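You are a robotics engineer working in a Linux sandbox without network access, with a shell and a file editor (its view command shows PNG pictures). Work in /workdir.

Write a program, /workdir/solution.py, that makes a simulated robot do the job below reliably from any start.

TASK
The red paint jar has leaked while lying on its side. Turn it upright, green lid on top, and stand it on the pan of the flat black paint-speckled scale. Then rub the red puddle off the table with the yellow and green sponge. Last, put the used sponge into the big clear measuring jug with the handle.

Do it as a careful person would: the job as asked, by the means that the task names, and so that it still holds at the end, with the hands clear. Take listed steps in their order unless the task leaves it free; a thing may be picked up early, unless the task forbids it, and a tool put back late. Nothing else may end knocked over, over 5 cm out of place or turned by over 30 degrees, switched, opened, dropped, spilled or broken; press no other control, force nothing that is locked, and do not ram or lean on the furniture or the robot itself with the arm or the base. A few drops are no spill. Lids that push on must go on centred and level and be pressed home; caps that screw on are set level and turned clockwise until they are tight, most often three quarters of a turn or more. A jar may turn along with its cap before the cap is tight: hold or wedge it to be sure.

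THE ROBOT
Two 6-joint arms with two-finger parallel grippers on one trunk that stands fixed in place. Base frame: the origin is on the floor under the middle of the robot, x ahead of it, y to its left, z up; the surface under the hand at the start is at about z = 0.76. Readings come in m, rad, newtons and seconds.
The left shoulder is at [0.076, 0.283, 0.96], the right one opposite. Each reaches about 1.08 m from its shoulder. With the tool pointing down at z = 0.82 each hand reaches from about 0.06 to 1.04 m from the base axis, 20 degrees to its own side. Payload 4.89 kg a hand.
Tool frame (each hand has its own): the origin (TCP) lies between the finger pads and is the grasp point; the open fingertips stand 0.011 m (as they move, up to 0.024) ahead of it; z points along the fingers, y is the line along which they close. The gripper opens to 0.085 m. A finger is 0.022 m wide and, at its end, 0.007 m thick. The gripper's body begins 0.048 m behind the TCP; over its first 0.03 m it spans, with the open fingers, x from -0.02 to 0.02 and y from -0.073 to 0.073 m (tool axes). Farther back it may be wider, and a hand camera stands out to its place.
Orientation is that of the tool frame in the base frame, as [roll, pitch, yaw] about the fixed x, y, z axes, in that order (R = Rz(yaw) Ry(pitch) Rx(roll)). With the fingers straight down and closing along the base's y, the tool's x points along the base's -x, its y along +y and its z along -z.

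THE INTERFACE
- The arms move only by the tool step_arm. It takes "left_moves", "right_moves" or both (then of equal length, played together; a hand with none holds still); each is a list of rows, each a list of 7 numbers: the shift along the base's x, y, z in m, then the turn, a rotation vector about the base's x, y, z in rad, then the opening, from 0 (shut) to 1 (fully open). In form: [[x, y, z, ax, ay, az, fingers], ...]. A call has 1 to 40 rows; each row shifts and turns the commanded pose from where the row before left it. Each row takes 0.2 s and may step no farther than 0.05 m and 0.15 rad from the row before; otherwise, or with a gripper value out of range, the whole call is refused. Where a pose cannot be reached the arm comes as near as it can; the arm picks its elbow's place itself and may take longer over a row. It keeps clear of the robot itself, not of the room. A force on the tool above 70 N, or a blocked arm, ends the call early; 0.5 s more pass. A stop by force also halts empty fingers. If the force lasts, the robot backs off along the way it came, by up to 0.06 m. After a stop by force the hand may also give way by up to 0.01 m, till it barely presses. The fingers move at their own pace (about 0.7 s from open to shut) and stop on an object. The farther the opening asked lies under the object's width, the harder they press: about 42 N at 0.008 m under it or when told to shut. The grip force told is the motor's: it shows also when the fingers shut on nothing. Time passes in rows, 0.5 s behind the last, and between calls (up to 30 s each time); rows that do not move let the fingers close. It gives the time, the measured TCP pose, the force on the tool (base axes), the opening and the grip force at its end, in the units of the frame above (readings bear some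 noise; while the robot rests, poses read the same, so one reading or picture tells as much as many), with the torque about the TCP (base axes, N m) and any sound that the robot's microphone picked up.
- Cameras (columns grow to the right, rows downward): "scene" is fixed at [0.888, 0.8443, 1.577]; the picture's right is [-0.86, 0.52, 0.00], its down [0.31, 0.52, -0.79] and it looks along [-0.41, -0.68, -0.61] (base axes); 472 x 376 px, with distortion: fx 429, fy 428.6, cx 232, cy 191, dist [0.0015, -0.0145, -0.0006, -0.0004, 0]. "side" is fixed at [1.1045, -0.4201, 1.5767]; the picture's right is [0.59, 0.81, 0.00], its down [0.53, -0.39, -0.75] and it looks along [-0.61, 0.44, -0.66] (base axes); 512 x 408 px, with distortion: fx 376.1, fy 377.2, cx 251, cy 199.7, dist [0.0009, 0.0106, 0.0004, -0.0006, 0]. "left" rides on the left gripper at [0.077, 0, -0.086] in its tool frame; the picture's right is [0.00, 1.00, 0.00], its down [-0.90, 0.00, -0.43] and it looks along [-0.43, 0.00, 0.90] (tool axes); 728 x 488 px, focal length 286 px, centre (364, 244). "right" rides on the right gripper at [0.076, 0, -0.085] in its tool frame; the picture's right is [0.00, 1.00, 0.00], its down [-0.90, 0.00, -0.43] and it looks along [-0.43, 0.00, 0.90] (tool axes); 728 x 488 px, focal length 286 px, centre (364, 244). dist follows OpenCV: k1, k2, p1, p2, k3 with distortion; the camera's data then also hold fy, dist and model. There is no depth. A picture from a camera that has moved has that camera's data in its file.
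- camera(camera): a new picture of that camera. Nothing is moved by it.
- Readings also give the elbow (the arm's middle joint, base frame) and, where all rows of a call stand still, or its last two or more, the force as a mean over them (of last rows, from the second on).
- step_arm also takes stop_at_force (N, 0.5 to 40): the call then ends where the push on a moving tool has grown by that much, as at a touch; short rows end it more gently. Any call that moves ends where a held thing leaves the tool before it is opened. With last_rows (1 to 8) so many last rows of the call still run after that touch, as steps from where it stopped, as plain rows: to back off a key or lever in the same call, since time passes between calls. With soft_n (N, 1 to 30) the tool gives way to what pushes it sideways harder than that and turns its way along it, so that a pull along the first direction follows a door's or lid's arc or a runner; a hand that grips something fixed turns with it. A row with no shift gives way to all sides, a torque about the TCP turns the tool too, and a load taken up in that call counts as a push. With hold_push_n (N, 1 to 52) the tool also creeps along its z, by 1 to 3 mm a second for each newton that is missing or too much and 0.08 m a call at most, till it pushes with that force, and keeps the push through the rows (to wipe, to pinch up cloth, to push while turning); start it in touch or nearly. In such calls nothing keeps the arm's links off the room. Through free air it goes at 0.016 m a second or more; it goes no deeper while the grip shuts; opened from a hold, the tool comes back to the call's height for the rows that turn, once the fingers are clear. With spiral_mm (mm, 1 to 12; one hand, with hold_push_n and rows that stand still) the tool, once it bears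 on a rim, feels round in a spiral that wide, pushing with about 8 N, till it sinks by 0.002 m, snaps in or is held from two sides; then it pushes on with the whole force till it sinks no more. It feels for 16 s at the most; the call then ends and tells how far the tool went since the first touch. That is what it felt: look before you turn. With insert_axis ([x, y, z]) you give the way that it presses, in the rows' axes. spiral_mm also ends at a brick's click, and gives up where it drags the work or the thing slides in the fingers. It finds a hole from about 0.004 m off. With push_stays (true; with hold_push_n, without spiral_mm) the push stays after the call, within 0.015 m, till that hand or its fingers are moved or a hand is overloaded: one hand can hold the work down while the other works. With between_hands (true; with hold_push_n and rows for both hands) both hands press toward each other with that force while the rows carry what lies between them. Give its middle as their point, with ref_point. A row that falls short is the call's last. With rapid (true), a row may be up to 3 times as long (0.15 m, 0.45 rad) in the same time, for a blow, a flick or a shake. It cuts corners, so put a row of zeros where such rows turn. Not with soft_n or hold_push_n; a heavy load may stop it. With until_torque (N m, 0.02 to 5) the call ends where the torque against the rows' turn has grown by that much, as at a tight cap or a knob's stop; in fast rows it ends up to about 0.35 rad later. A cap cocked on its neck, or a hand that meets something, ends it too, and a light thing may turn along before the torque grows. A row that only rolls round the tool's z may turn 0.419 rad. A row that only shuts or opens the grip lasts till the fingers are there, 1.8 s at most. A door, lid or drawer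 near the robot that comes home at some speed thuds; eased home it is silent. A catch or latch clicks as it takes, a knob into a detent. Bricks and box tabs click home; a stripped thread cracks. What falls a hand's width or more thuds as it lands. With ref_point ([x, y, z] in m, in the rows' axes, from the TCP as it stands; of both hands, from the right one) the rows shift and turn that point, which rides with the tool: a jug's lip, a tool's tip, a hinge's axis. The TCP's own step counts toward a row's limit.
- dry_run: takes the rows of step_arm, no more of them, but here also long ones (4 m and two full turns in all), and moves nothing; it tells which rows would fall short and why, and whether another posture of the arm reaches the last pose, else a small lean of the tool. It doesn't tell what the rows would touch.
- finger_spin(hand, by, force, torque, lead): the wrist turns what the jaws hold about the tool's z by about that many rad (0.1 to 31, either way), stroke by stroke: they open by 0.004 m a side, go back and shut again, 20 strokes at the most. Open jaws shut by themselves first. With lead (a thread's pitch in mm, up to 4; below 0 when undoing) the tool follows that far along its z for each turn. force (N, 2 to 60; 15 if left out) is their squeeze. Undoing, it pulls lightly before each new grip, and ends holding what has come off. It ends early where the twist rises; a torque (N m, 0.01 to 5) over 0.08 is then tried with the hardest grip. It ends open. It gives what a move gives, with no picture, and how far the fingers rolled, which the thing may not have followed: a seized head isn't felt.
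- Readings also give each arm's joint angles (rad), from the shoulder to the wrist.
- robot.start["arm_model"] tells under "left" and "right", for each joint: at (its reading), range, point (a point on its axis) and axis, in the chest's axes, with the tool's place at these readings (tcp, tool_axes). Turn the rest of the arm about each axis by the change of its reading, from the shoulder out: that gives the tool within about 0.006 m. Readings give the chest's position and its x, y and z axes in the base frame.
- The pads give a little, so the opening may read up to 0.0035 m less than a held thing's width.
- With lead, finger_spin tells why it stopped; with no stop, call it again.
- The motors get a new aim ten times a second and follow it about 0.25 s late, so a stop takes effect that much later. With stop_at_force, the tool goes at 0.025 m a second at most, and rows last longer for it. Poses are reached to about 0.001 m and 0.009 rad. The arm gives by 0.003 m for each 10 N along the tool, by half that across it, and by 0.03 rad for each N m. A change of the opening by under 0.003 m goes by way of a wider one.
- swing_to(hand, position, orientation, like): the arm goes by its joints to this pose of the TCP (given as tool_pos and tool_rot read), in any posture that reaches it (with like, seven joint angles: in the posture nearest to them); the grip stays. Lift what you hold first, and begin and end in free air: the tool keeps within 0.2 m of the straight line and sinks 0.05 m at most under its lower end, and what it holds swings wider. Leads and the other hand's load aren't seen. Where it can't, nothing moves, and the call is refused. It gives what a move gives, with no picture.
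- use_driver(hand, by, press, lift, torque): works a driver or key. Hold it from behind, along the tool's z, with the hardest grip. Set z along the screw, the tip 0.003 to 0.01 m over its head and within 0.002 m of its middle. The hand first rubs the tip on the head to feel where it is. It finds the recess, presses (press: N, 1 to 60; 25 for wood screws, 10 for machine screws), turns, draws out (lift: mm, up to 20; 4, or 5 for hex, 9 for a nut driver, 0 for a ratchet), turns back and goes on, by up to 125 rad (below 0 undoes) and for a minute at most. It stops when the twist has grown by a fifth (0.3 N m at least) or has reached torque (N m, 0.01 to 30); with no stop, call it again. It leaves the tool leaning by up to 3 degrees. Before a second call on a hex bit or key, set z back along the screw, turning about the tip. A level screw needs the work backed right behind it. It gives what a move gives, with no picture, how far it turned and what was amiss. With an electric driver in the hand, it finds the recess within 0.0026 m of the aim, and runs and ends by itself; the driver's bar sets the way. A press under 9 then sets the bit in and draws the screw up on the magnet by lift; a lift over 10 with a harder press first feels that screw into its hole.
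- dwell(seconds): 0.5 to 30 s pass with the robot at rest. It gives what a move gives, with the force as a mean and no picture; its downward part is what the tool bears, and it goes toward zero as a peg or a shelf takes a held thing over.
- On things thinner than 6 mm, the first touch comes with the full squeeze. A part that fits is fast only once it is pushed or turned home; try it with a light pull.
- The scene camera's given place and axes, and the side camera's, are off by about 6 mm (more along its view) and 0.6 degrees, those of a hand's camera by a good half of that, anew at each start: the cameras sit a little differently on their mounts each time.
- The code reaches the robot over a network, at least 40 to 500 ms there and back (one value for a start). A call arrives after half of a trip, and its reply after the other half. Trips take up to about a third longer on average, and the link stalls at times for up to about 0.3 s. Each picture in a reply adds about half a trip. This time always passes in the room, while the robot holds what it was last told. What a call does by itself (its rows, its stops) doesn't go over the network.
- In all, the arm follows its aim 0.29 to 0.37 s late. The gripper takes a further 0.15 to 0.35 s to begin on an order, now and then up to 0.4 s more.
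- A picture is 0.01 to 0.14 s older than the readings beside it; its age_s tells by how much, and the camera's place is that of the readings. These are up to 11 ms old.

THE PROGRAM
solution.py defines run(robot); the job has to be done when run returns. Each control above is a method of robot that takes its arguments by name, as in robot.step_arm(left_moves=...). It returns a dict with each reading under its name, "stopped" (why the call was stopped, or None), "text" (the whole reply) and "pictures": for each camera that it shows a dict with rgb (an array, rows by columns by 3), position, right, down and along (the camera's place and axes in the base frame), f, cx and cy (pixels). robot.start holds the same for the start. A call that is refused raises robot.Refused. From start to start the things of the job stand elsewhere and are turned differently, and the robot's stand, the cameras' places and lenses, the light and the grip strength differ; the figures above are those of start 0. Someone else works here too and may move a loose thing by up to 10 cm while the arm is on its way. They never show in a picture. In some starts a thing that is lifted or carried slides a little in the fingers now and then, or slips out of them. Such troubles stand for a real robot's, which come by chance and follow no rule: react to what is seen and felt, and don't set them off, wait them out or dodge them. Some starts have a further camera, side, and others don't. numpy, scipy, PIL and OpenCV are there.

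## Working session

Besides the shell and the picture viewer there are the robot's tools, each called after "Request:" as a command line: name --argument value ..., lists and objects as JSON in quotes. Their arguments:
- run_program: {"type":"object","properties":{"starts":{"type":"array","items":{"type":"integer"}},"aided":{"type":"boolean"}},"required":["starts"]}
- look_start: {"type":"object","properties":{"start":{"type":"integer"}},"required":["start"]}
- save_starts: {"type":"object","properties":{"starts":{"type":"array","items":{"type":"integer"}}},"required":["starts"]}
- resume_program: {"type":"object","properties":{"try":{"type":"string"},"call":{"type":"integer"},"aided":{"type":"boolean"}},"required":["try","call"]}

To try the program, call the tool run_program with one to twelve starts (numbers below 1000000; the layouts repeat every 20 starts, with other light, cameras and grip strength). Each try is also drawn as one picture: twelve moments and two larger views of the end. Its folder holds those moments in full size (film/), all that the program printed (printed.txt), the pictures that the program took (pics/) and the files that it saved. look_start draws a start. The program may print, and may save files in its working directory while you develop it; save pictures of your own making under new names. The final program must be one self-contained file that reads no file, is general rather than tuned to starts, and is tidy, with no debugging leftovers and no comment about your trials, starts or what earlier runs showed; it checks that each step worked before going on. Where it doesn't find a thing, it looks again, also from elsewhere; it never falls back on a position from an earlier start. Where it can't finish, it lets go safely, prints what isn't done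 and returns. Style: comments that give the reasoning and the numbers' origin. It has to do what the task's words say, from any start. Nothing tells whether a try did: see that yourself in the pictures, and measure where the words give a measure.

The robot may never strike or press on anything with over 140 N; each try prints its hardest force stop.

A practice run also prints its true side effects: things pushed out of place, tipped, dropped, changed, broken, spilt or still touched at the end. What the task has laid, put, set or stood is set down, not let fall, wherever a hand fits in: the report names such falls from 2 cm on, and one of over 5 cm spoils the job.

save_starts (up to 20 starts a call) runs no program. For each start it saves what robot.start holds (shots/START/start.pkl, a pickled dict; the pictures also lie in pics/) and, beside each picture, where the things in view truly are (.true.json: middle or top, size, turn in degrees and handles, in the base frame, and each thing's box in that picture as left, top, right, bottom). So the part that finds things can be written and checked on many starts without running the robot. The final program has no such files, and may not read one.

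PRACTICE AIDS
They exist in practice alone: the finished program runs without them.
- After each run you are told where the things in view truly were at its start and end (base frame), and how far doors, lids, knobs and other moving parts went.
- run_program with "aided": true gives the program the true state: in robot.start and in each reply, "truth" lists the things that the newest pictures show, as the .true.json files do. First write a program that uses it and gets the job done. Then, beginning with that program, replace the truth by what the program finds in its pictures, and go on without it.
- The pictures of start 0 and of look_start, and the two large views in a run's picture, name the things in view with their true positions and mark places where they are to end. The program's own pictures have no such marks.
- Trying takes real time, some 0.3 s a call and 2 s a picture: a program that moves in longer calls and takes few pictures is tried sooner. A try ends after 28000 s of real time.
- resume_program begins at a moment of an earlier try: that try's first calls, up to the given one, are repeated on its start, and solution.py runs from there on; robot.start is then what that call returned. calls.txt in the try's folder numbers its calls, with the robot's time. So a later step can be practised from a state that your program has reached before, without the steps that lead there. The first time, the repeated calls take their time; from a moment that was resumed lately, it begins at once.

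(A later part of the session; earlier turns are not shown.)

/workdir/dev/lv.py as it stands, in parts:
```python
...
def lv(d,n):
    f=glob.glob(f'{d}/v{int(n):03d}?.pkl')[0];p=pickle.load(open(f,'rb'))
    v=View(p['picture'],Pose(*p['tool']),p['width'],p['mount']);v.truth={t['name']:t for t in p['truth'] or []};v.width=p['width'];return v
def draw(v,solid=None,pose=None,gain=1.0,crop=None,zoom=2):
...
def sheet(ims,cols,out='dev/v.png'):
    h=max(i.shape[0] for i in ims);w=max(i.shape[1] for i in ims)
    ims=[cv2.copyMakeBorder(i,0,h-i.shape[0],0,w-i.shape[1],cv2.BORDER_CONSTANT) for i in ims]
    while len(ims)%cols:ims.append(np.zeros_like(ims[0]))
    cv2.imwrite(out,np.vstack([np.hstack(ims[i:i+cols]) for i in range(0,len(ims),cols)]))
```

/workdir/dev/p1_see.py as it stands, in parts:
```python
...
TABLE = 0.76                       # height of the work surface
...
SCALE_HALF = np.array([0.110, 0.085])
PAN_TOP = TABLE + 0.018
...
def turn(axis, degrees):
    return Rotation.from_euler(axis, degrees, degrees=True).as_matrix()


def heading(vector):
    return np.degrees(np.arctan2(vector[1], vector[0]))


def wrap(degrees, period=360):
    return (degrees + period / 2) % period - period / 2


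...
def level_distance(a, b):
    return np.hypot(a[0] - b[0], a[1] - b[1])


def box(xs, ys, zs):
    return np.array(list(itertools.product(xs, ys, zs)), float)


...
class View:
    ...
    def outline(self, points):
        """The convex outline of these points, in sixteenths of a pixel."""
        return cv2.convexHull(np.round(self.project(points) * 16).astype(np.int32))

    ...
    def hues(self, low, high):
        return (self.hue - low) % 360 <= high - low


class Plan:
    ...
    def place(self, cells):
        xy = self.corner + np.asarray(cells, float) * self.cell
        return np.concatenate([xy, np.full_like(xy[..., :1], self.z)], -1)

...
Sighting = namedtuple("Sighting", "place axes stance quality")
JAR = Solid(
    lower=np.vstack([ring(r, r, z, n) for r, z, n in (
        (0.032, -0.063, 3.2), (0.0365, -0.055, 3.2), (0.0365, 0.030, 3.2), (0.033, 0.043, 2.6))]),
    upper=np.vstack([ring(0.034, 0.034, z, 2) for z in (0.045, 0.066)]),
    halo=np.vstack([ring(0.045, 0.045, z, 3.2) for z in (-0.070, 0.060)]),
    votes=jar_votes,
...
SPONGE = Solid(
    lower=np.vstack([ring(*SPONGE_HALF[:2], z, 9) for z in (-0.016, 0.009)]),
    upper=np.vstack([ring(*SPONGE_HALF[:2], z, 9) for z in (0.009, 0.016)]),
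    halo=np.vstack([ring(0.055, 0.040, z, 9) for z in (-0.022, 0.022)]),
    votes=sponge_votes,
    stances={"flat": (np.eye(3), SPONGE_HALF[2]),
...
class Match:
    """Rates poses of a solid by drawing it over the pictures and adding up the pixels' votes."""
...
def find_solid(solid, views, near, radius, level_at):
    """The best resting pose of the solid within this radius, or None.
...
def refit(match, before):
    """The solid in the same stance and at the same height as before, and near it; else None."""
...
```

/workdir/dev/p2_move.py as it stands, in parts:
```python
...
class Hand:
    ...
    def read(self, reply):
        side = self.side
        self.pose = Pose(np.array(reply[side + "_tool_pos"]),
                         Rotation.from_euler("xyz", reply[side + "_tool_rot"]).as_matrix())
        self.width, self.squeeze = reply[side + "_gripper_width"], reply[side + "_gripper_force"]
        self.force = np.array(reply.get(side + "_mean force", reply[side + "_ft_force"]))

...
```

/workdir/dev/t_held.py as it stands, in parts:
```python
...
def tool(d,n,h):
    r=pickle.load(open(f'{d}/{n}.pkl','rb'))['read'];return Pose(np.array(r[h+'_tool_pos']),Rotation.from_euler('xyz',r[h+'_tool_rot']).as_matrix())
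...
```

```bash
cd /workdir; grep -v "look v" runs/014_start14/trace.txt | sed -n 1,95p | cut -c1-210
```

```text
  0   0.0 > survey
  0   0.0 > park
  2   2.0     r 4 [ 0.498 -0.321  1.14 ] F [ 0.4 -0.6 -0.4] w 0.085 0.1   
  3   5.2     l 11 [0.64  0.229 1.052] F [ 0.4 -0.  -0.3] w 0.0854 0.1   
  4   5.2 TRUTH red paint jar [0.863, -0.139, 0.796] 90.0 90
  4   5.2 TRUTH sponge [0.609, -0.137, 0.776] None None
  4   5.2 TRUTH measuring jug [0.54, 0.324, 0.832] -3.0 0
  4   5.2 TRUTH paint scale [0.6, 0.05, 0.769] -90.0 0
  5  10.6     l 20 [0.7   0.226 1.048] F [-0.2  0.   0.1] w 0.0854 0.1   
  7  14.4     l 12 [0.63  0.159 1.062] F [-0.1 -0.2  0.1] w 0.0854 0.0   
  9  17.3     l 8 [0.611 0.394 1.121] F [-0.3  0.6 -0.2] w 0.0854 0.2   
 10  17.3 = find_mount [ 0.003 -0.001  0.005  0.001  0.001 -0.004]
 10  17.3 = find jug upright [0.524 0.324 0.905] x0 z-180 q0.40
 10  17.3 > survey
 10  17.3 > park
 12  22.7     l 5 [0.5   0.418 1.14 ] F [-0.7  0.3 -0.1] w 0.0854 0.0   
 13  25.8     r 11 [ 0.644 -0.067  1.051] F [0.5 0.7 0.2] w 0.085 0.0   
 15  31.2     r 20 [ 0.698 -0.067  1.048] F [0.1 0.1 0.1] w 0.085 0.0   
 17  35.0     r 12 [0.628 0.001 1.062] F [ 0.  -0.1 -0.1] w 0.085 0.0   
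 19  37.7     r 7 [ 0.612 -0.15   1.121] F [-0.5 -0.4 -0.1] w 0.085 0.0   
 20  37.7 = find_mount [ 0.003 -0.001 -0.003 -0.001 -0.008 -0.003]
 20  37.7 = find scale flat [0.6   0.046 0.778] x0 z-180 q0.81
 20  37.7 = find jar lying [ 0.861 -0.14   0.796] x-0 z-0 q0.50
 20  37.7 = find puddle Patch(place=array([ 0.599, -0.318,  0.76 ]), half=array([0.037, 0.05 ]), area=np.float64(0.005912))
 20  37.7 = find sponge flat [ 0.608 -0.135  0.776] x69 z-180 q0.67
 20  37.7 > persist
 20  37.7 > stand_jar
 20  37.7 > locate
 22  50.5     r 10 [ 0.891 -0.201  1.011] F [0.6 0.1 0.8] w 0.085 0.0   
 24  50.5    dry {'right hand would fall short': 'row 1 (row 1: joint 3 at its end (1 is at the shoulder); short by 0.061 m and 0.0 rad; no clear posture reaches the last pose from here; it does with the tool t
 26  53.7     r 6 [ 0.823 -0.081  1.007] F [-0.4  0.2 -0.1] w 0.085 0.0   
 27  53.7 = find jar lying [ 0.862 -0.14   0.796] x-0 z-0 q0.55
 27  53.7 > locate
 27  53.7 > park
 29  58.5     r 13 [ 0.501 -0.316  1.142] F [-1.1 -0.4 -0. ] w 0.085 0.1   
 31  61.9     l 11 [0.629 0.105 1.068] F [ 0.  -1.   0.2] w 0.0854 0.1   
 34  64.5     l 5 [ 0.631 -0.012  1.071] F [ 0.3 -0.6  0.4] w 0.0854 0.0   
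 35  64.5 = find scale flat [0.6   0.046 0.778] x0 z-180 q0.80
 35  64.5 > watch_pan
 37  69.7     l 8 [0.615 0.208 1.079] F [-0.2  0.7 -0.3] w 0.0854 0.1   
 37  69.7 > take_lying_jar
 39  73.6     r 13 [ 0.834 -0.135  0.965] F [0.9 0.6 0.2] w 0.085 0.0   
 40  75.5     r 5 [ 0.83  -0.143  0.876] F [ 0.3  0.  -0.2] w 0.085 0.0   
 41  75.5 = confirm jar lying [ 0.861 -0.139  0.796] x-0 z-0 q0.65
 41  75.5 = crowded_side [ 0.004  1.    -0.   ]
 41  75.5 > shove
 43  78.2     r 5 [ 0.83  -0.144  0.965] F [-0.2 -0.1  0.1] w 0.085 0.0   
 44  80.1     r 5 [ 0.865 -0.147  0.965] F [-0.7  0.   0.2] w 0.085 0.1   
 45  82.1     r 5 [ 0.868 -0.149  0.849] F [ 0.2  0.1 -0.5] w 0.085 0.1   
 46  83.7     r 3 [ 0.867 -0.146  0.853] F [-0.   0.4  0.1] w 0.085 0.0   
 47  85.2     r 3 [ 0.868 -0.146  0.852] F [0.1 0.  0. ] w 0.085 0.1   
 48  88.0     r 9 [ 0.867 -0.144  0.836] F [-0.   0.2  0.2] w 0.085 0.1 {'stop_at_force': 6}  
 49  91.6     r 13 [ 0.867 -0.189  0.837] F [0.2 2.6 4. ] w 0.085 0.5 {'stop_at_force': 15}  
 50  93.7     r 6 [ 0.867 -0.185  0.866] F [ 0.  -0.2 -0. ] w 0.085 0.1   
 52  96.0     r 5 [ 0.869 -0.186  0.964] F [-0.2 -0.3  0.4] w 0.085 0.1   
 53  98.0     r 5 [ 0.832 -0.178  0.966] F [-0.1 -0.5  0.3] w 0.085 0.0   
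 54  99.9     r 5 [ 0.832 -0.177  0.876] F [ 0.   0.1 -0.2] w 0.085 0.1   
 55  99.9 TRUTH red paint jar [0.862, -0.168, 0.796] 89.0 90
 55  99.9 = confirm jar lying [ 0.86  -0.168  0.796] x-1 z-1 q0.65
 55  99.9 = crowded_side None
 56 102.5     r 6 [ 0.858 -0.17   0.85 ] F [ 0.1 -0.1  0.9] w 0.085 0.1   
 57 104.1     r 3 [ 0.858 -0.168  0.849] F [ 0.   0.  -0.3] w 0.085 0.0   
 58 107.5     r 12 [ 0.858 -0.169  0.81 ] F [-0.1 -0.   0. ] w 0.085 0.1 {'stop_at_force': 5}  
 59 109.7     r 4 [ 0.857 -0.169  0.81 ] F [-0.1  0.3  0. ] w 0.0735 26.6   
 59 109.7 > right_the_jar
 59 109.7 > lift_jar
 60 111.7     r 5 [ 0.857 -0.168  0.831] F [ 0.2 -0.4 -5. ] w 0.0735 26.8   
 61 114.5     r 9 [ 0.798 -0.185  0.88 ] F [-0.9  0.1 -4.9] w 0.0735 26.6   
 62 118.0     r 13 [ 0.725 -0.208  0.877] F [-0.2  0.1 -5.1] w 0.0735 26.6   
 63 120.8     r 9 [ 0.727 -0.211  0.866] F [-0.1  0.3 -4.5] w 0.0735 27.1   
 63 120.8 > put_on_pan
 64 120.8 TRUTH red paint jar [0.722, -0.199, 0.861] 20.0 0
 64 120.8 = find_held held [-0.001  0.     0.23 ] x180 z180 q0.39
 65 126.0     r 19 [ 0.726 -0.211  1.025] F [-0.2  0.2 -5. ] w 0.0735 27.0   
 66 128.6     r 8 [ 0.671 -0.106  1.028] F [ 0.2  0.4 -5.4] w 0.0735 26.2   
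 67 128.6 TRUTH red paint jar [0.667, -0.093, 1.023] 20.0 0
 68 128.6 = find scale None
 69 134.5     r 16 [ 0.772 -0.341  1.027] F [ 1.9 -5.8 -5.6] w 0.0735 27.1  stopped in row 16 (right hand): the arm was blocked; the commanded pose is now the measure 
 69 134.5 SETBACK the right arm was stopped: stopped in row 16 (right hand): the arm was blocked; the commanded pose is now the measured one
 69 134.5 > recover
 69 134.5 > let_go
 69 134.5 > put_jar_down
 70 142.4     r 35 [ 0.772 -0.341  0.961] F [ 0.   0.3 -5.1] w 0.0735 27.0 {'stop_at_force': 3}  
 71 144.0     r 3 [ 0.772 -0.341  0.961] F [ 0.1 -0.1 -5.2] w 0.0735 26.5   
 72 146.2     r 4 [ 0.772 -0.341  0.961] F [-0.1 -0.1 -1. ] w 0.0851 0.1   
 73 147.7     r 10 [ 0.772 -0.341  0.966] F [ 0.8  0.4 -0.7] w 0.0851 0.1  stopped in row 3 (right hand): the arm was blocked (forearm on something outside); the com 
 73 147.7 SETBACK the right arm was stopped: stopped in row 3 (right hand): the arm was blocked (forearm on something outside); the commanded pose is now the measured one
 73 147.7 > let_go
 73 147.7 > stand_jar
 73 147.7 > locate
 75 151.7     r 14 [ 0.748 -0.251  1.01 ] F [ 0.1 -0.2 -0.2] w 0.0851 0.1   
 76 151.7 TRUTH red paint jar [0.768, -0.329, 0.823] 20.0 0
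 78 154.5     r 6 [ 0.747 -0.127  1.01 ] F [0.  0.8 0.3] w 0.0851 0.1   
 79 154.5 = find jar None
 81 158.1     r 5 [ 0.789 -0.222  1.008] F [ 0.3 -0.6 -0. ] w 0.0851 0.1   
```

View /workdir/runs/014_start14/film.png

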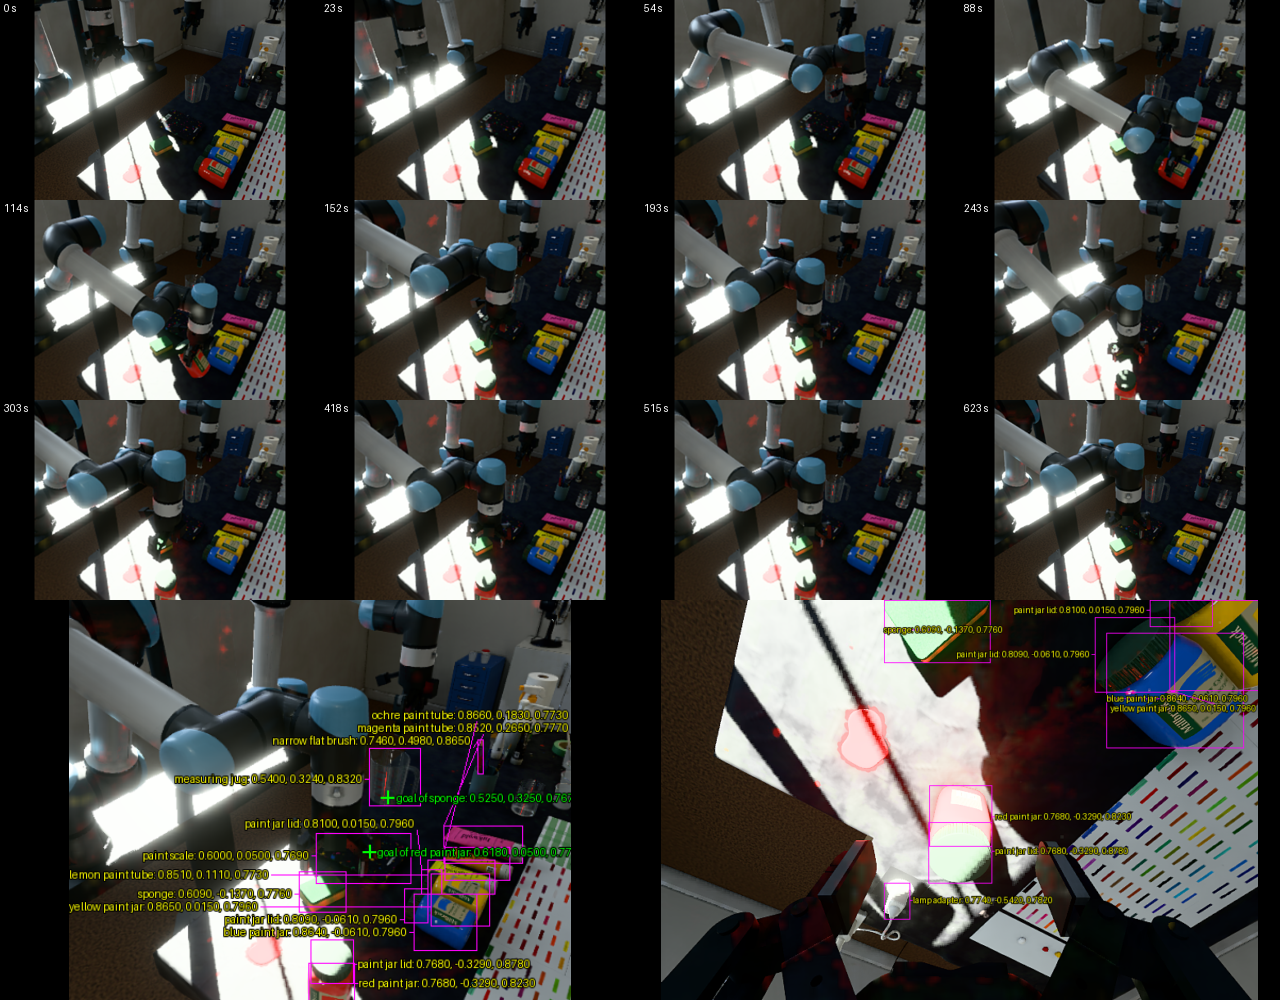

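```bash
cd /workdir && for s in 16 18 23 26; do echo == $s; n=$(grep -n "> wipe_puddle" runs/014_start$s/trace.txt | head -1 | cut -d: -f1); grep "= find sponge" runs/014_start$s/trace.txt | head -1; tail -n +$n runs/014_start$s/trace.txt | grep -B1 "= find sponge\|= confirm\|= find_held\|SETB\|TRUTH sponge" | grep -v "^--\|   r \|   l " | cut -c1-110 | head -${N:-26}; done; for s in 19 21 24 25; do echo == $s; grep "= find scale\|= find_held\|SETB\|= find jar\|traces" runs/014_start$s/trace.txt | cut -c1-140 | head -16; done
```

```text
== 16
 32  44.0 = find sponge flat [ 0.526 -0.079  0.776] x-46 z-180 q0.55
113 168.5   look v029r
113 168.5 = find sponge flat [ 0.525 -0.078  0.776] x133 z-180 q0.45
118 174.4   look v030r
118 174.4 = confirm sponge flat [ 0.526 -0.076  0.776] x133 z-180 q0.59
123 186.7 > check_sponge
124 186.7 TRUTH sponge [0.557, -0.268, 0.797] None None
124 186.7   look v031r
124 186.7 = find_held held [-0.051  0.     0.061] x-0 z158 q0.39
124 186.7 SETBACK the sponge has slid in the fingers
134 209.0 TRUTH sponge [0.554, -0.163, 0.776] None None
137 211.3   look v033r
137 211.3 = find sponge None
143 216.7   look v035r
143 216.7 = find sponge None
149 223.3   look v037r
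149 223.3 = find sponge None
155 229.6   look v039r
155 229.6 = find sponge flipped [0.77  0.145 0.776] x-1 z89 q0.35
163 235.0   look v041r
163 235.0 = find sponge flipped [0.77  0.16  0.776] x-1 z89 q0.51
170 246.4   look v042l
170 246.4 = confirm sponge flipped [0.771 0.16  0.776] x-0 z90 q0.50
188 281.6 TRUTH sponge [0.559, -0.163, 0.786] None None
191 283.8   look v044r
191 283.8 = find sponge flipped [ 0.582 -0.105  0.776] x-40 z50 q0.57
197 288.7   look v046r
== 18
 20  31.6 = find sponge flipped [0.768 0.103 0.776] x-0 z90 q0.44
100 144.1   look v025r
100 144.1 = find sponge flipped [0.77  0.109 0.776] x-4 z86 q0.58
105 148.6   look v026r
105 148.6 = confirm sponge flipped [0.771 0.11  0.776] x-0 z90 q0.50
110 162.3 SETBACK the right hand lost what it held
121 176.2   look v028r
121 176.2 = find sponge flipped [0.787 0.184 0.776] x1 z91 q0.47
130 180.5   look v030r
130 180.5 = find sponge flipped [0.785 0.185 0.776] x1 z91 q0.48
137 190.6   look v031l
137 190.6 = confirm sponge flipped [0.787 0.184 0.776] x-2 z88 q0.45
143 200.0 SETBACK the left hand lost what it held
158 216.4   look v033r
158 216.4 = find sponge flipped [0.772 0.181 0.776] x-178 z-88 q0.48
165 226.5   look v034l
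165 226.5 = confirm sponge flipped [0.774 0.181 0.776] x-176 z-86 q0.46
169 234.3 SETBACK the left hand lost what it held
184 251.4   look v036r
184 251.4 = find sponge flipped [0.766 0.173 0.776] x-175 z-85 q0.48
191 261.4   look v037l
191 261.4 = confirm sponge flipped [0.768 0.172 0.776] x-174 z-84 q0.46
197 271.1 SETBACK the left hand lost what it held
211 285.6   look v039r
211 285.6 = find sponge flipped [0.748 0.186 0.776] x0 z90 q0.48
218 295.4   look v040l
218 295.4 = confirm sponge flipped [0.749 0.187 0.776] x1 z91 q0.46
== 23
 20  32.8 = find sponge flat [ 0.544 -0.079  0.776] x-10 z-180 q0.66
101 146.4   look v025r
101 146.4 = find sponge flat [ 0.545 -0.078  0.776] x-9 z-180 q0.69
106 150.7   look v026r
106 150.7 = confirm sponge flat [ 0.543 -0.078  0.776] x-7 z-180 q0.52
111 162.6 > check_sponge
112 162.6 TRUTH sponge [0.66, -0.249, 0.799] None None
112 162.6   look v027r
112 162.6 = find_held held [-0.05   0.     0.061] x-180 z20 q0.57
112 162.6 SETBACK the sponge has slid in the fingers
122 183.8 TRUTH sponge [0.66, -0.162, 0.776] None None
125 185.9   look v029r
125 185.9 = find sponge flat [ 0.66  -0.16   0.776] x-0 z-180 q0.42
130 190.4   look v030r
130 190.4 = confirm sponge flat [ 0.659 -0.16   0.776] x-1 z-180 q0.74
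135 201.1 > check_sponge
136 201.1 TRUTH sponge [0.661, -0.25, 0.796] None None
136 201.1   look v031r
136 201.1 = find_held held [-0.052  0.     0.062] x180 z70 q0.56
136 201.1 SETBACK the sponge has slid in the fingers
146 222.4 TRUTH sponge [0.662, -0.16, 0.776] None None
149 224.5   look v033r
149 224.5 = find sponge flat [ 0.662 -0.159  0.776] x-1 z-180 q0.44
154 229.0   look v034r
154 229.0 = confirm sponge flat [ 0.661 -0.158  0.776] x-2 z-180 q0.80
159 239.3 > check_sponge
160 239.3 TRUTH sponge [0.663, -0.249, 0.798] None None
== 26
 20  31.7 = find sponge flat [ 0.612 -0.146  0.776] x112 z-180 q0.60
 99 141.9   look v025r
 99 141.9 = find sponge flat [ 0.612 -0.147  0.776] x111 z-180 q0.52
104 148.2   look v026r
104 148.2 = confirm sponge flat [ 0.611 -0.145  0.776] x111 z-180 q0.77
109 160.2 > check_sponge
110 160.2 TRUTH sponge [0.61, -0.303, 0.798] None None
110 160.2   look v027r
110 160.2 = find_held held [-0.053  0.     0.057] x-0 z22 q0.40
110 160.2 SETBACK the sponge has slid in the fingers
120 181.2 TRUTH sponge [0.608, -0.219, 0.776] None None
123 183.2   look v029r
123 183.2 = find sponge flat [ 0.608 -0.219  0.776] x-176 z-180 q0.33
128 187.7   look v030r
128 187.7 SETBACK the sponge is no longer where it was
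138 198.1   look v032r
138 198.1 = find sponge None
144 202.4   look v034r
144 202.4 = find sponge None
150 207.3   look v036r
150 207.3 = find sponge flat [ 0.625 -0.208  0.776] x91 z-180 q0.48
156 212.0   look v038r
156 212.0 = find sponge flat [ 0.608 -0.219  0.776] x-177 z-180 q0.36
161 216.7   look v039r
161 216.7 = confirm sponge flat [ 0.61  -0.217  0.776] x-172 z-180 q0.40
166 227.6 > check_sponge
167 227.6 TRUTH sponge [0.604, -0.305, 0.797] None None
== 19
 20  33.7 = find scale flat [0.6   0.094 0.778] x0 z-180 q0.73
 20  33.7 = find jar lying [ 0.86  -0.09   0.796] x-1 z-1 q0.53
 27  47.0 = find jar lying [ 0.862 -0.09   0.796] x-1 z-1 q0.59
 35  56.0 = find scale flat [0.6   0.096 0.778] x0 z-180 q0.78
 63 103.3 = find_held held [0.005 0.    0.02 ] x-180 z-180 q0.75
 67 108.7 = find scale flat [0.6   0.098 0.778] x0 z-180 q0.41
 82 133.7 = find jar upright [0.62  0.091 0.841] x25 z-180 q0.72
 88 137.6 = find scale flat [0.592 0.098 0.778] x180 z-180 q0.48
 96 147.7 = find scale flat [0.6   0.098 0.778] x0 z-180 q0.45
107 165.3 = find_held held [-0.002  0.     0.063] x169 z-73 q0.77
111 168.1 = find scale flat [0.588 0.098 0.778] x180 z-180 q0.49
114 171.4 = find scale flat [0.614 0.074 0.778] x93 z-180 q0.28
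117 174.8 = find scale flat [0.589 0.098 0.778] x180 z-180 q0.51
117 174.8 SETBACK the scale doesn't stay in one place
132 197.1 = find jar upright [0.611 0.101 0.841] x-64 z-180 q0.72
138 201.0 = find scale flat [0.599 0.098 0.778] x0 z-180 q0.48
== 21
 20  40.9 = find scale flat [0.6   0.096 0.778] x0 z-180 q0.70
 20  40.9 = find jar lying [ 0.861 -0.09   0.796] x-1 z-1 q0.48
 27  57.5 = find jar lying [ 0.863 -0.09   0.796] x-0 z-0 q0.55
 35  69.3 = find scale flat [0.6   0.098 0.778] x0 z-180 q0.70
 62 125.8 = find_held held [0.006 0.    0.017] x180 z180 q0.78
 66 132.4 = find scale flat [0.6   0.096 0.778] x0 z-180 q0.38
 81 163.1 = find jar upright [0.619 0.097 0.841] x115 z-180 q0.70
 87 169.4 = find scale flat [0.6   0.098 0.778] x180 z-180 q0.48
 95 182.6 = find scale flat [0.6   0.098 0.778] x0 z-180 q0.40
105 202.6 = find_held held [-0.002  0.     0.064] x75 z-162 q0.69
109 206.5 = find scale flat [0.6   0.098 0.778] x0 z-180 q0.44
124 235.2 = find jar upright [0.616 0.099 0.841] x25 z-180 q0.70
130 241.6 = find scale flat [0.602 0.098 0.778] x180 z-180 q0.45
138 255.0 = find scale flat [0.6   0.098 0.778] x0 z-180 q0.38
148 275.0 = find_held held [-0.001  0.     0.064] x163 z3 q0.68
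152 278.9 = find scale flat [0.6   0.098 0.778] x180 z-180 q0.44
== 24
 20  31.7 = find scale flat [0.6   0.096 0.778] x0 z-180 q0.77
 20  31.7 = find jar lying [ 0.86  -0.09   0.796] x-1 z-1 q0.58
 27  44.8 = find jar lying [ 0.862 -0.089  0.796] x-0 z-0 q0.59
 35  53.7 = find scale flat [0.6   0.098 0.778] x0 z-180 q0.76
 62  98.7 = find_held held [0.003 0.    0.017] x180 z180 q0.79
 66 104.0 = find scale flat [0.6   0.098 0.778] x0 z-180 q0.31
 85 133.6 = find jar upright [0.618 0.098 0.841] x-64 z-180 q0.72
 91 137.4 = find scale flat [0.596 0.098 0.778] x-177 z-180 q0.50
 99 147.4 = find scale flat [0.6   0.098 0.778] x0 z-180 q0.38
109 163.1 = find_held held [-0.001  0.     0.063] x-106 z162 q0.78
113 165.8 = find scale flat [0.6   0.098 0.778] x0 z-180 q0.45
128 187.4 = find jar upright [0.617 0.091 0.841] x114 z-180 q0.71
134 191.2 = find scale flat [0.6   0.098 0.778] x0 z-180 q0.48
157 217.4 = find_held held [0.004 0.    0.021] x-180 z17 q0.83
168 266.3 = find_traces None
170 269.2 = find_held held [0.004 0.    0.021] x-180 z17 q0.54
== 25
 20  40.1 = find scale flat [0.6   0.096 0.778] x0 z-180 q0.70
 20  40.1 = find jar lying [ 0.86  -0.09   0.796] x-0 z-0 q0.60
 27  55.4 = find jar lying [ 0.862 -0.089  0.796] x0 z0 q0.60
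 35  67.3 = find scale flat [0.6   0.098 0.778] x0 z-180 q0.72
 62 122.8 = find_held held [0.004 0.    0.018] x-180 z-180 q0.79
 66 129.3 = find scale flat [0.598 0.096 0.778] x0 z-180 q0.32
 83 163.2 = find jar upright [0.619 0.096 0.841] x25 z-180 q0.73
 89 169.3 = find scale flat [0.6   0.098 0.778] x180 z-180 q0.46
 97 182.1 = find scale flat [0.6   0.098 0.778] x0 z-180 q0.36
107 201.7 = find_held held [0.    0.    0.065] x167 z-22 q0.79
111 205.6 = find scale flat [0.6   0.098 0.778] x0 z-180 q0.40
126 233.8 = find jar upright [0.616 0.097 0.841] x-65 z-180 q0.71
132 239.7 = find scale flat [0.602 0.098 0.778] x180 z-180 q0.44
140 253.2 = find scale flat [0.6   0.098 0.778] x0 z-180 q0.41
150 273.2 = find_held held [0.001 0.    0.06 ] x-112 z-22 q0.79
154 277.1 = find scale flat [0.6   0.098 0.778] x0 z-180 q0.40
```

```bash
cd /workdir && python - <<'E'
exec(open('/workdir/dev/lv.py').read())
ims=[]
for s,n in ((16,29),(16,30),(16,31),(16,33),(23,27),(23,29),(26,27),(26,29),(26,30),(18,8),(18,7),(14,8)):
    v=lv(f'runs/014_start{s}',n);t=v.truth.get('sponge');c=np.array(t['centre']) if t else np.array([.422,-.238,.776])
    r=70 if np.linalg.norm(v.place-c)>.25 else 140
    ims.append(draw(v,crop=(c,r),zoom=280//r//2*1 if r==140 else 2))
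for s,n in ((16,41),(16,42),(18,25),(18,28),(18,31),(16,44)):
    v=lv(f'runs/014_start{s}',n);c={41:[.77,.16,.776],42:[.77,.16,.776],25:[.77,.11,.776],28:[.787,.184,.776],31:[.787,.184,.776],44:[.58,-.12,.776]}[n]
    r=70 if np.linalg.norm(v.place-c)>.25 else 140
    ims.append(draw(v,crop=(np.array(c),r),zoom=1 if r==140 else 2))
sheet(ims,6)
E
```

```text
(no output)
```

View /workdir/dev/v.png

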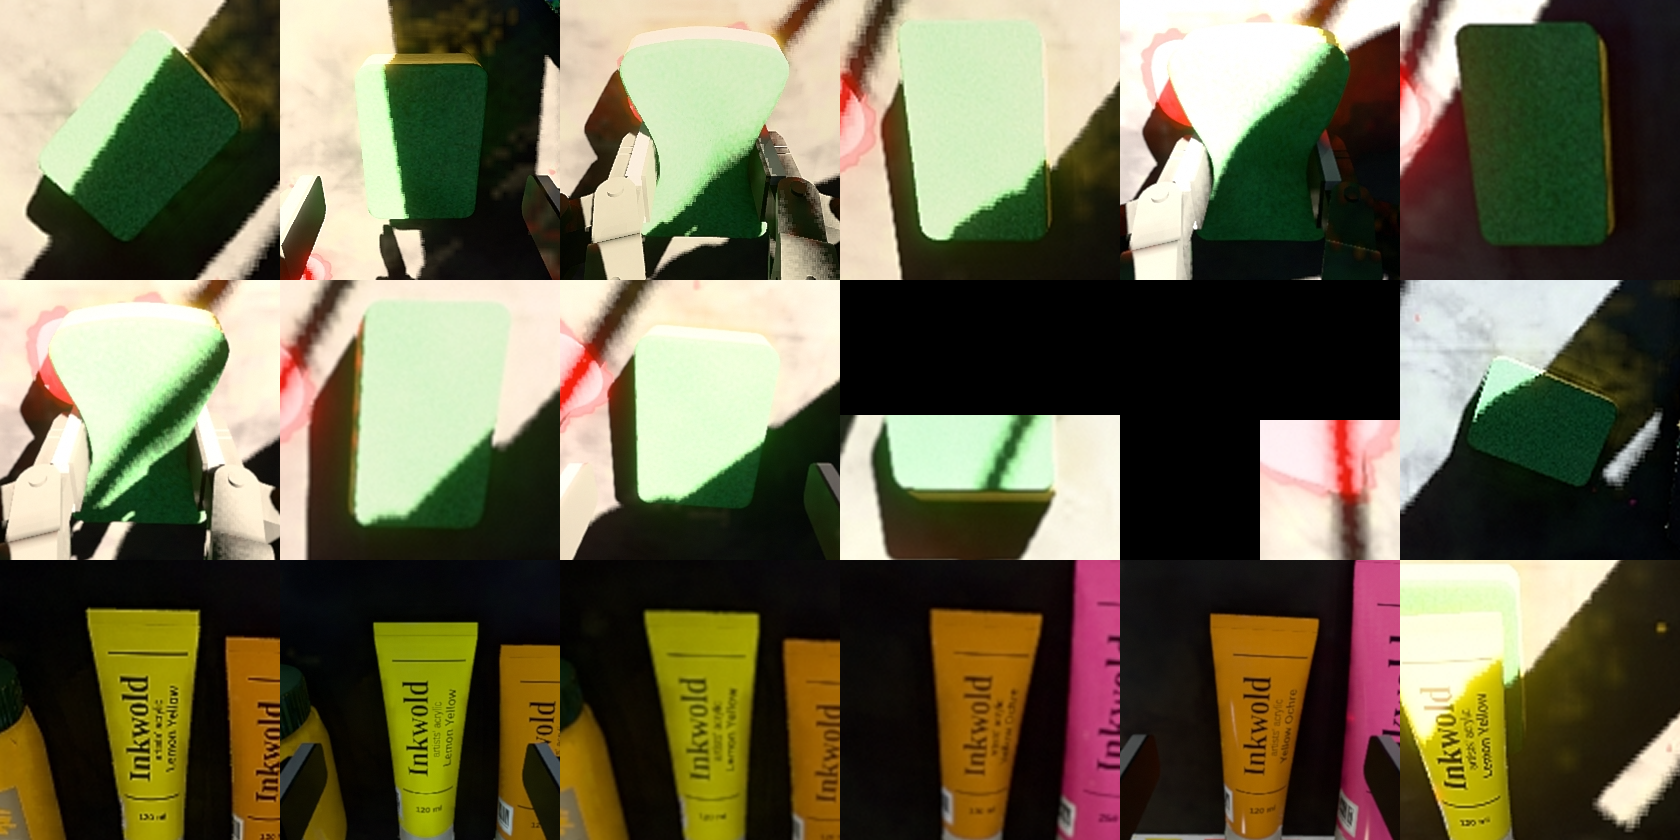

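```bash
cd /workdir && python - <<'E'
exec(open('/workdir/dev/lv.py').read())
np.set_printoptions(precision=0,suppress=True,linewidth=220)
v=lv('runs/014_start16',29);print(v.truth['sponge']);print([ (k,t['centre'],t.get('size')) for k,t in v.truth.items() if 'tube' in k or 'yellow' in k][:4])
for d in sorted(glob.glob('runs/01[34]_start*')):
    sun=[];shade=[];tab=[];worst=(1e9,None)
    for f in sorted(glob.glob(d+'/v*r.pkl')):
        v=lv(d,f[-8:-5]);t=v.truth.get('sponge')
        if not t or abs(t['centre'][2]-.776)>.001 or 'corners' not in t:continue
        c=np.array(t['centre']);k=np.array(t['corners']);k=c+(k-c)*.75;k[:,2]=.792
        m=np.zeros_like(v.clear);cv2.fillConvexPoly(m,v.outline(k),1,shift=4);m=(m*v.clear)>0
        if m.sum()<1500:continue
        px=v.rgb[m].astype(float);b=px.max(1)>185
        if b.sum()>300:
            med=np.median(px[b],0);sun.append(med)
            k2=c+(k-c)*3;k2[:,2]=.76;k3=c+(k-c)*1.9;m2=np.zeros_like(v.clear);cv2.fillConvexPoly(m2,v.outline(k2),1,shift=4);cv2.fillConvexPoly(m2,v.outline(k3),0,shift=4)
            q=v.rgb[(m2*v.clear)>0].astype(float);q=q[q.max(1)>185];tm=np.median(q,0) if len(q)>50 else np.zeros(3)
            if med[1]-med[0]<worst[0]:worst=(med[1]-med[0],f[-8:-5],med,tm)
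        if (px.max(1)<110).sum()>300:shade.append(np.median(px[px.max(1)<110],0))
    print(d[5:],'sun',len(sun),np.median(sun,0) if sun else '','worst',worst[1:],'shade',np.median(shade,0) if shade else '', np.min(shade,0) if shade else '')
E
```

```text
{'name': 'sponge', 'centre': [0.524, -0.08, 0.776], 'corners': [[0.471, -0.068, 0.777], [0.533, -0.133, 0.763], [0.577, -0.092, 0.777], [0.515, -0.027, 0.789]], 'top_z': 0.792}
[('yellow paint jar', [0.815, 0.065, 0.796], [0.074, 0.072, 0.126]), ('lemon paint tube', [0.801, 0.161, 0.773], [0.058, 0.037, 0.148])]
013_start0 sun 21 [205. 251. 209.] worst ('005', array([222., 255., 224.]), array([255., 254., 253.])) shade [12. 57. 29.] [ 3. 41. 21.]
013_start12 sun 1 [204. 255. 215.] worst ('015', array([204., 255., 215.]), array([242., 252., 240.])) shade [16. 58. 28.] [10. 47. 21.]
013_start13 sun 2 [204. 248. 212.] worst ('015', array([198., 241., 206.]), array([231., 237., 227.])) shade [17. 61. 28.] [ 9. 50. 21.]
013_start2 sun 12 [214. 246. 208.] worst ('006', array([232., 255., 226.]), array([255., 255., 248.])) shade  
014_start14 sun 19 [208. 255. 225.] worst ('015', array([227., 242., 238.]), array([223., 242., 234.])) shade [19. 57. 26.] [10. 38. 16.]
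014_start15 sun 12 [227. 255. 223.] worst ('026', array([236., 255., 233.]), array([255., 255., 250.])) shade  
014_start16 sun 19 [229. 255. 207.] worst ('009', array([240., 255., 217.]), array([255., 255., 244.])) shade [24. 67. 26.] [16. 59. 22.]
014_start17 sun 7 [187. 220. 181.] worst ('027', array([176., 206., 170.]), array([210., 204., 190.])) shade [14. 55. 23.] [12. 53. 21.]
014_start18 sun 5 [218. 255. 218.] worst ('006', array([245., 255., 245.]), array([255., 255., 250.])) shade [22. 69. 23.] [22. 69. 23.]
014_start19 sun 9 [227. 255. 221.] worst ('036', array([239., 255., 233.]), array([255., 255., 240.])) shade [22. 79. 28.] [22. 79. 28.]
014_start21 sun 28 [222. 255. 227.] worst ('039', array([243., 255., 249.]), array([254., 254., 244.])) shade [14. 63. 38.] [ 8. 62. 32.]
014_start23 sun 2 [246. 255. 239.] worst ('026', array([254., 255., 254.]), array([255., 255., 255.])) shade [19. 62. 25.] [ 8. 45. 18.]
014_start24 sun 19 [205. 240. 198.] worst ('035', array([228., 255., 220.]), array([255., 251., 227.])) shade [23. 73. 26.] [20. 69. 23.]
014_start25 sun 23 [220. 255. 228.] worst ('093', array([245., 255., 253.]), array([254., 254., 235.])) shade  
014_start26 sun 11 [225. 250. 208.] worst ('015', array([255., 253., 233.]), array([253., 249., 223.])) shade [18. 59. 25.] [12. 51. 21.]
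014_start27 sun 12 [193. 234. 200.] worst ('019', array([187., 219., 192.]), array([212., 211., 202.])) shade [ 6. 59. 27.] [ 6. 59. 27.]
```

```bash
cd /workdir && cat > dev/bench.py <<'E'
# bench.py sponge|jar [runs glob] : every pair of overhead views, and every close view, against the truth
exec(open('/workdir/dev/lv.py').read())
from multiprocessing import Pool
import re
what=sys.argv[1];G=sys.argv[2] if len(sys.argv)>2 else 'runs/01[34]_start*'
solid={'sponge':SPONGE,'jar':JAR}[what];key={'sponge':'sponge','jar':'red paint jar'}[what]
def syaw(S):
    k=np.array(S['corners'])[:,:2];e=[k[1]-k[0],k[2]-k[1]];e.sort(key=np.linalg.norm);return heading(e[1])
def one(d):
    out=[];fs=sorted(glob.glob(d+'/v*.pkl'));vs=[lv(d,f[-8:-5]) for f in fs];done=set();T={}
    for i,(f,a) in enumerate(zip(fs,vs)):
        T.update(a.truth);b=vs[i+1] if i+1<len(vs) else None
        if key not in T or 'paint scale' not in T:continue
        sc=np.array(T['paint scale']['centre'])
        lev=lambda p:PAN_TOP if (abs(p-sc[:2])<SCALE_HALF).all() else TABLE
        t=(b.truth.get(key) if b and key not in a.truth else None) or T[key];c=np.array(t['centre']);tag=d[5:].replace('_start','/')+'/'+f[-8:-4]
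        if a.width<.08:continue
        if b and fs[i+1][-5]==f[-5] and a.tool.place[2]>.98 and abs(np.linalg.norm(a.tool.place-b.tool.place)-.12)<.03 and abs(a.tool.place[0]-b.tool.place[0])<.075 and i>7:
            near=np.mean([v.tool.place+v.tool.axes[:,2]*(v.tool.place[2]-TABLE)/-v.tool.axes[2,2] for v in (a,b)],0)-.03*X
            k=tuple(np.round(np.r_[near[:2],c[:2]]/.02))
            if k in done:continue
            done.add(k);s=find_solid(solid,[a,b],near,.2,lev);dist=level_distance(c,near)
            if s and level_distance(s.place,c)<.04:
                ye=wrap(heading(s.axes[:,0])-syaw(t),180) if what=='sponge' and s.stance=='flat' else 0
                out.append(('hit',tag,s.stance,level_distance(s.place,c)*1e3,abs(ye),s.quality,dist))
            elif s:out.append(('false',tag,s.stance,0,0,s.quality,s.place[:2]))
            if dist<.15 and c[1]<.2 and not(s and level_distance(s.place,c)<.04):out.append(('miss',tag,'',0,0,0,dist))
        elif a.tool.place[2]<.96 and level_distance(a.tool.place,c)<.05 and key in a.truth:
            if what=='sponge':
                if abs(c[2]-.776)>.002:continue
                ax=turn('z',syaw(t)+4);st='flat'
            else:
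                st='upright' if t['tilt']<20 else 'lying';ax=turn('z',t['yaw']-90)@JAR.stances[st][0]
            s=refit(Match(solid,[a]),Sighting(c+[.003,.003,0],ax,st,0))
            out.append(('close',tag,st,level_distance(s.place,c)*1e3,abs(wrap(heading(s.axes[:,0])-syaw(t),180)) if what=='sponge' else 0,s.quality,0) if s else ('closemiss',tag,st,0,0,0,0))
    return out
cv2.setNumThreads(1)
R=sum(Pool(2).map(one,sorted(glob.glob(G))),[])
for kind in('hit','close'):
    r=[x for x in R if x[0]==kind];A=np.array([x[3:6] for x in r])
    print(kind,len(r),'err mm',np.percentile(A[:,0],[50,90,100]),'yaw',np.percentile(A[:,1],[50,90,100]),'q',np.percentile(A[:,2],[0,10,50,100]))
    print('  low q',[(x[1],x[2],round(x[5],2)) for x in sorted(r,key=lambda x:x[5])[:5]]);print('  far',[(x[1],x[2],round(x[3],1),round(x[4])) for x in sorted(r,key=lambda x:-x[3]-x[4]/2)[:5]])
r=sorted([x for x in R if x[0]=='false'],key=lambda x:-x[5]);print('false',len(r),[(x[1],x[2],round(x[5],2),x[6]) for x in r[:8]])
print('miss',[(x[0],x[1],round(x[6],2)) for x in R if 'miss' in x[0]][:30])
E
time python dev/bench.py sponge 2>&1 | sed 's/np.float64//g'; time python dev/bench.py jar 2>&1 | sed 's/np.float64//g'
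```

```text
hit 75 err mm [ 1.784  3.159 20.697] yaw [ 0.937  3.215 88.829] q [0.301 0.467 0.754 0.872]
  low q [('014/14/018r', 'flat', (0.3)), ('014/26/028r', 'flat', (0.33)), ('014/26/037r', 'flat', (0.36)), ('014/14/020r', 'flat', (0.4)), ('014/23/028r', 'flat', (0.42))]
  far [('014/26/035r', 'flat', (20.7), 89), ('014/27/018r', 'flat', (14.4), 3), ('014/23/018r', 'flat', (11.7), 2), ('013/2/018r', 'flat', (8.1), 2), ('014/25/096r', 'flat', (3.9), 6)]
close 26 err mm [2.476 2.944 4.44 ] yaw [0.75  1.266 8.192] q [0.401 0.666 0.787 0.904]
  low q [('014/26/039r', 'flat', (0.4)), ('014/23/026r', 'flat', (0.52)), ('014/16/030r', 'flat', (0.59)), ('014/15/030r', 'flat', (0.74)), ('014/23/030r', 'flat', (0.74))]
  far [('014/26/039r', 'flat', (2.9), 8), ('014/16/030r', 'flat', (4.4), 1), ('014/23/052r', 'flat', (3.1), 1), ('014/23/064r', 'flat', (3.0), 1), ('014/23/048r', 'flat', (2.6), 1)]
false 45 [('014/18/018r', 'flipped', (0.63), array([0.767, 0.112])), ('014/16/072r', 'flipped', (0.6), array([ 0.668, -0.19 ])), ('014/16/063r', 'flipped', (0.59), array([ 0.616, -0.166])), ('014/16/048r', 'flipped', (0.58), array([ 0.618, -0.168])), ('014/18/024r', 'flipped', (0.58), array([0.77 , 0.109])), ('014/16/076r', 'flipped', (0.57), array([ 0.6  , -0.165])), ('014/16/043r', 'flipped', (0.57), array([ 0.582, -0.105])), ('014/16/062r', 'flipped', (0.57), array([ 0.619, -0.172]))]
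miss [('miss', '014/16/032r', (0.05)), ('miss', '014/16/034r', (0.12)), ('miss', '014/16/036r', (0.12)), ('miss', '014/16/043r', (0.01)), ('miss', '014/16/045r', (0.06)), ('miss', '014/16/048r', (0.05)), ('miss', '014/16/050r', (0.06)), ('miss', '014/16/054r', (0.12)), ('miss', '014/16/056r', (0.06)), ('miss', '014/16/062r', (0.08)), ('miss', '014/16/063r', (0.1)), ('miss', '014/16/074r', (0.11)), ('miss', '014/16/076r', (0.11)), ('closemiss', '014/26/030r', 0), ('miss', '014/26/031r', (0.0)), ('miss', '014/26/033r', (0.11))]
hit 60 err mm [0.667 1.628 4.341] yaw [0. 0. 0.] q [0.433 0.551 0.699 0.74 ]
  low q [('014/17/010r', 'lying', (0.43)), ('014/16/010r', 'lying', (0.49)), ('013/13/009r', 'lying', (0.52)), ('013/0/009r', 'lying', (0.53)), ('014/27/009r', 'lying', (0.54))]
  far [('014/17/010r', 'lying', (4.3), 0), ('014/15/010r', 'lying', (2.8), 0), ('014/23/009r', 'lying', (2.0), 0), ('013/0/009r', 'lying', (1.8), 0), ('014/16/010r', 'lying', (1.8), 0)]
close 32 err mm [1.428 1.929 2.572] yaw [0. 0. 0.] q [0.515 0.577 0.644 0.712]
  low q [('013/13/013r', 'lying', (0.52)), ('014/24/013r', 'lying', (0.53)), ('013/0/013r', 'lying', (0.57)), ('014/27/013r', 'lying', (0.58)), ('014/17/017r', 'lying', (0.59))]
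  far [('013/0/013r', 'lying', (2.6), 0), ('014/16/018r', 'lying', (2.2), 0), ('013/0/014r', 'lying', (2.0), 0), ('013/2/014r', 'lying', (1.9), 0), ('014/16/017r', 'lying', (1.9), 0)]
false 12 [('014/14/055r', 'lying', (0.57), array([ 0.721, -0.256])), ('014/14/031r', 'lying', (0.48), array([ 0.694, -0.231])), ('014/14/082r', 'lying', (0.47), array([ 0.704, -0.237])), ('014/14/020r', 'lying', (0.45), array([ 0.578, -0.128])), ('014/14/022r', 'lying', (0.44), array([ 0.698, -0.234])), ('014/14/029r', 'lying', (0.42), array([ 0.558, -0.099])), ('014/14/024r', 'lying', (0.34), array([ 0.722, -0.256])), ('014/14/019r', 'lying', (0.32), array([ 0.576, -0.115]))]
miss [('miss', '014/14/018r', (0.15)), ('miss', '014/14/020r', (0.05)), ('miss', '014/14/024r', (0.12)), ('miss', '014/14/029r', (0.08))]
real	0m52.321s
user	1m33.843s
sys	0m5.225s

real	0m32.714s
user	0m55.393s
sys	0m4.008s
```

```bash
cd /workdir && python - <<'E'
exec(open('/workdir/dev/lv.py').read())
np.set_printoptions(precision=2,suppress=True,linewidth=220)
# foam versus tubes: hue, sat, val
def stats(v,pts):
    m=np.zeros_like(v.clear);cv2.fillConvexPoly(m,v.outline(pts),1,shift=4);m=(m*v.clear>0)&v.hues(20,80)&(v.sat>.3)&(v.val>30)
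    return (np.r_[np.median(v.hue[m]),np.percentile(v.sat[m],[10,50,90]),np.median(v.val[m])] if m.sum()>150 else None)
for d in sorted(glob.glob('runs/01[34]_start*')):
    R={}
    for f in sorted(glob.glob(d+'/v*.pkl')):
        v=lv(d,f[-8:-5])
        for k,t in v.truth.items():
            c=np.array(t['centre'])
            if k=='sponge' and c[2]>.805 and (f[-5]=='l' or v.width>.07):s=stats(v,c+box((-.02,.02),(-.012,.012),(-.03,.03)));k='foam'+f[-5]
            elif k in('lemon paint tube','ochre paint tube','yellow paint jar'):s=stats(v,c+box((-.03,.03),(-.015,.015),(0,)));k=k[:5]
            else:continue
            if s is not None:R.setdefault(k,[]).append(s)
    print(d[5:].replace('_start','/'),*[f'{k} {np.median(R[k],0)[[0,2,4]]}' for k in ('foaml','foamr','lemon','ochre','yello') if k in R])
E
```

```text
Traceback (most recent call last):
  File "<stdin>", line 12, in <module>
KeyError: 'centre'
```

```bash
cd /workdir && python - <<'E'
exec(open('/workdir/dev/lv.py').read())
np.set_printoptions(precision=2,suppress=True,linewidth=220)
def stats(v,pts):
    m=np.zeros_like(v.clear);cv2.fillConvexPoly(m,v.outline(pts),1,shift=4);m=(m*v.clear>0)&v.hues(20,80)&(v.sat>.3)&(v.val>30)
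    return (np.r_[np.median(v.hue[m]),np.percentile(v.sat[m],[10,50,90]),np.median(v.val[m])] if m.sum()>150 else None)
for d in sorted(glob.glob('runs/01[34]_start*')):
    R={}
    for f in sorted(glob.glob(d+'/v*.pkl')):
        v=lv(d,f[-8:-5])
        for k,t in v.truth.items():
            if 'centre' not in t:continue
            c=np.array(t['centre'])
            if k=='sponge' and c[2]>.805 and (f[-5]=='l' or v.width>.07):s=stats(v,c+box((-.02,.02),(-.012,.012),(-.03,.03)));k='foam'+f[-5]
            elif k in('lemon paint tube','ochre paint tube','yellow paint jar'):s=stats(v,c+box((-.03,.03),(-.015,.015),(0,)));k=k[:5]
            else:continue
            if s is not None:R.setdefault(k,[]).append(s)
    print(d[5:].replace('_start','/'),*[f'{k} {np.median(R[k],0)[[0,2,4]]}' for k in ('foaml','foamr','lemon','ochre','yello') if k in R])
ims=[]
for n in (55,56,20,21,26,28):
    v=lv('runs/014_start14',n);ims.append(cv2.resize(draw(v,zoom=1),None,fx=.75,fy=.75))
sheet(ims,3)
E
```

```text
013/0 foaml [ 49.95   0.59 157.  ] lemon [ 58.74   0.97 158.  ] ochre [ 36.92   0.98 175.  ] yello [ 45.73   0.99 173.  ]
013/12 foaml [ 50.4    0.56 173.  ] lemon [ 61.99   0.98 165.  ] ochre [ 37.55   0.99 169.  ] yello [ 47.62   0.96 166.  ]
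013/13 foaml [ 55.75   0.57 168.  ] lemon [ 61.17   0.98 171.  ] ochre [ 39.49   0.99 172.5 ] yello [ 47.37   0.99 171.  ]
013/2 foaml [ 59.3    0.55 154.  ] lemon [ 60.     0.98 166.  ] ochre [ 40.81   0.98 166.  ] yello [ 46.21   0.97 179.  ]
014/14 lemon [ 62.81   0.98 166.  ] ochre [ 39.44   0.99 145.5 ] yello [ 48.26   0.98 168.  ]
014/15 foaml [ 51.83   0.61 156.  ] lemon [ 59.22   0.98 172.  ] ochre [ 37.62   0.99 171.  ] yello [ 45.71   0.96 187.  ]
014/16 lemon [ 55.43   0.98 181.  ] ochre [ 35.75   0.99 160.5 ] yello [ 43.38   0.99 183.5 ]
014/17 foaml [ 52.74   0.58 147.  ] lemon [ 56.85   0.99 134.5 ] ochre [ 37.72   0.99 144.  ] yello [ 43.53   0.94 148.  ]
014/18 lemon [ 58.22   0.99 161.  ] ochre [ 36.58   0.99 150.  ] yello [ 44.5    0.89 178.5 ]
014/19 foaml [ 46.92   0.6  184.  ] lemon [ 57.2    0.98 156.75] ochre [ 35.84   0.99 179.5 ] yello [ 43.95   0.97 161.  ]
014/21 foaml [ 52.65   0.53 168.  ] lemon [ 60.     0.98 165.  ] ochre [ 37.65   0.98 156.5 ] yello [ 45.83   0.97 192.  ]
014/23 lemon [ 57.72   0.99 183.  ] ochre [ 36.64   0.99 171.5 ] yello [ 44.38   0.98 193.  ]
014/24 foaml [ 49.82   0.6  176.5 ] lemon [ 57.77   0.99 151.25] ochre [ 36.67   0.99 155.5 ] yello [ 44.07   0.97 175.  ]
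014/25 foaml [ 53.19   0.62 147.  ] lemon [ 61.14   0.98 150.  ] ochre [ 38.3    0.99 145.  ] yello [ 46.78   0.98 168.5 ]
014/26 foaml [ 49.85   0.62 170.  ] lemon [ 55.31   0.99 163.  ] ochre [ 35.94   0.99 163.  ] yello [ 42.29   0.96 183.  ]
014/27 foaml [ 55.91   0.53 164.5 ] lemon [ 61.19   0.98 151.  ] ochre [ 38.8    0.98 157.5 ] yello [ 46.72   0.98 155.  ]
```

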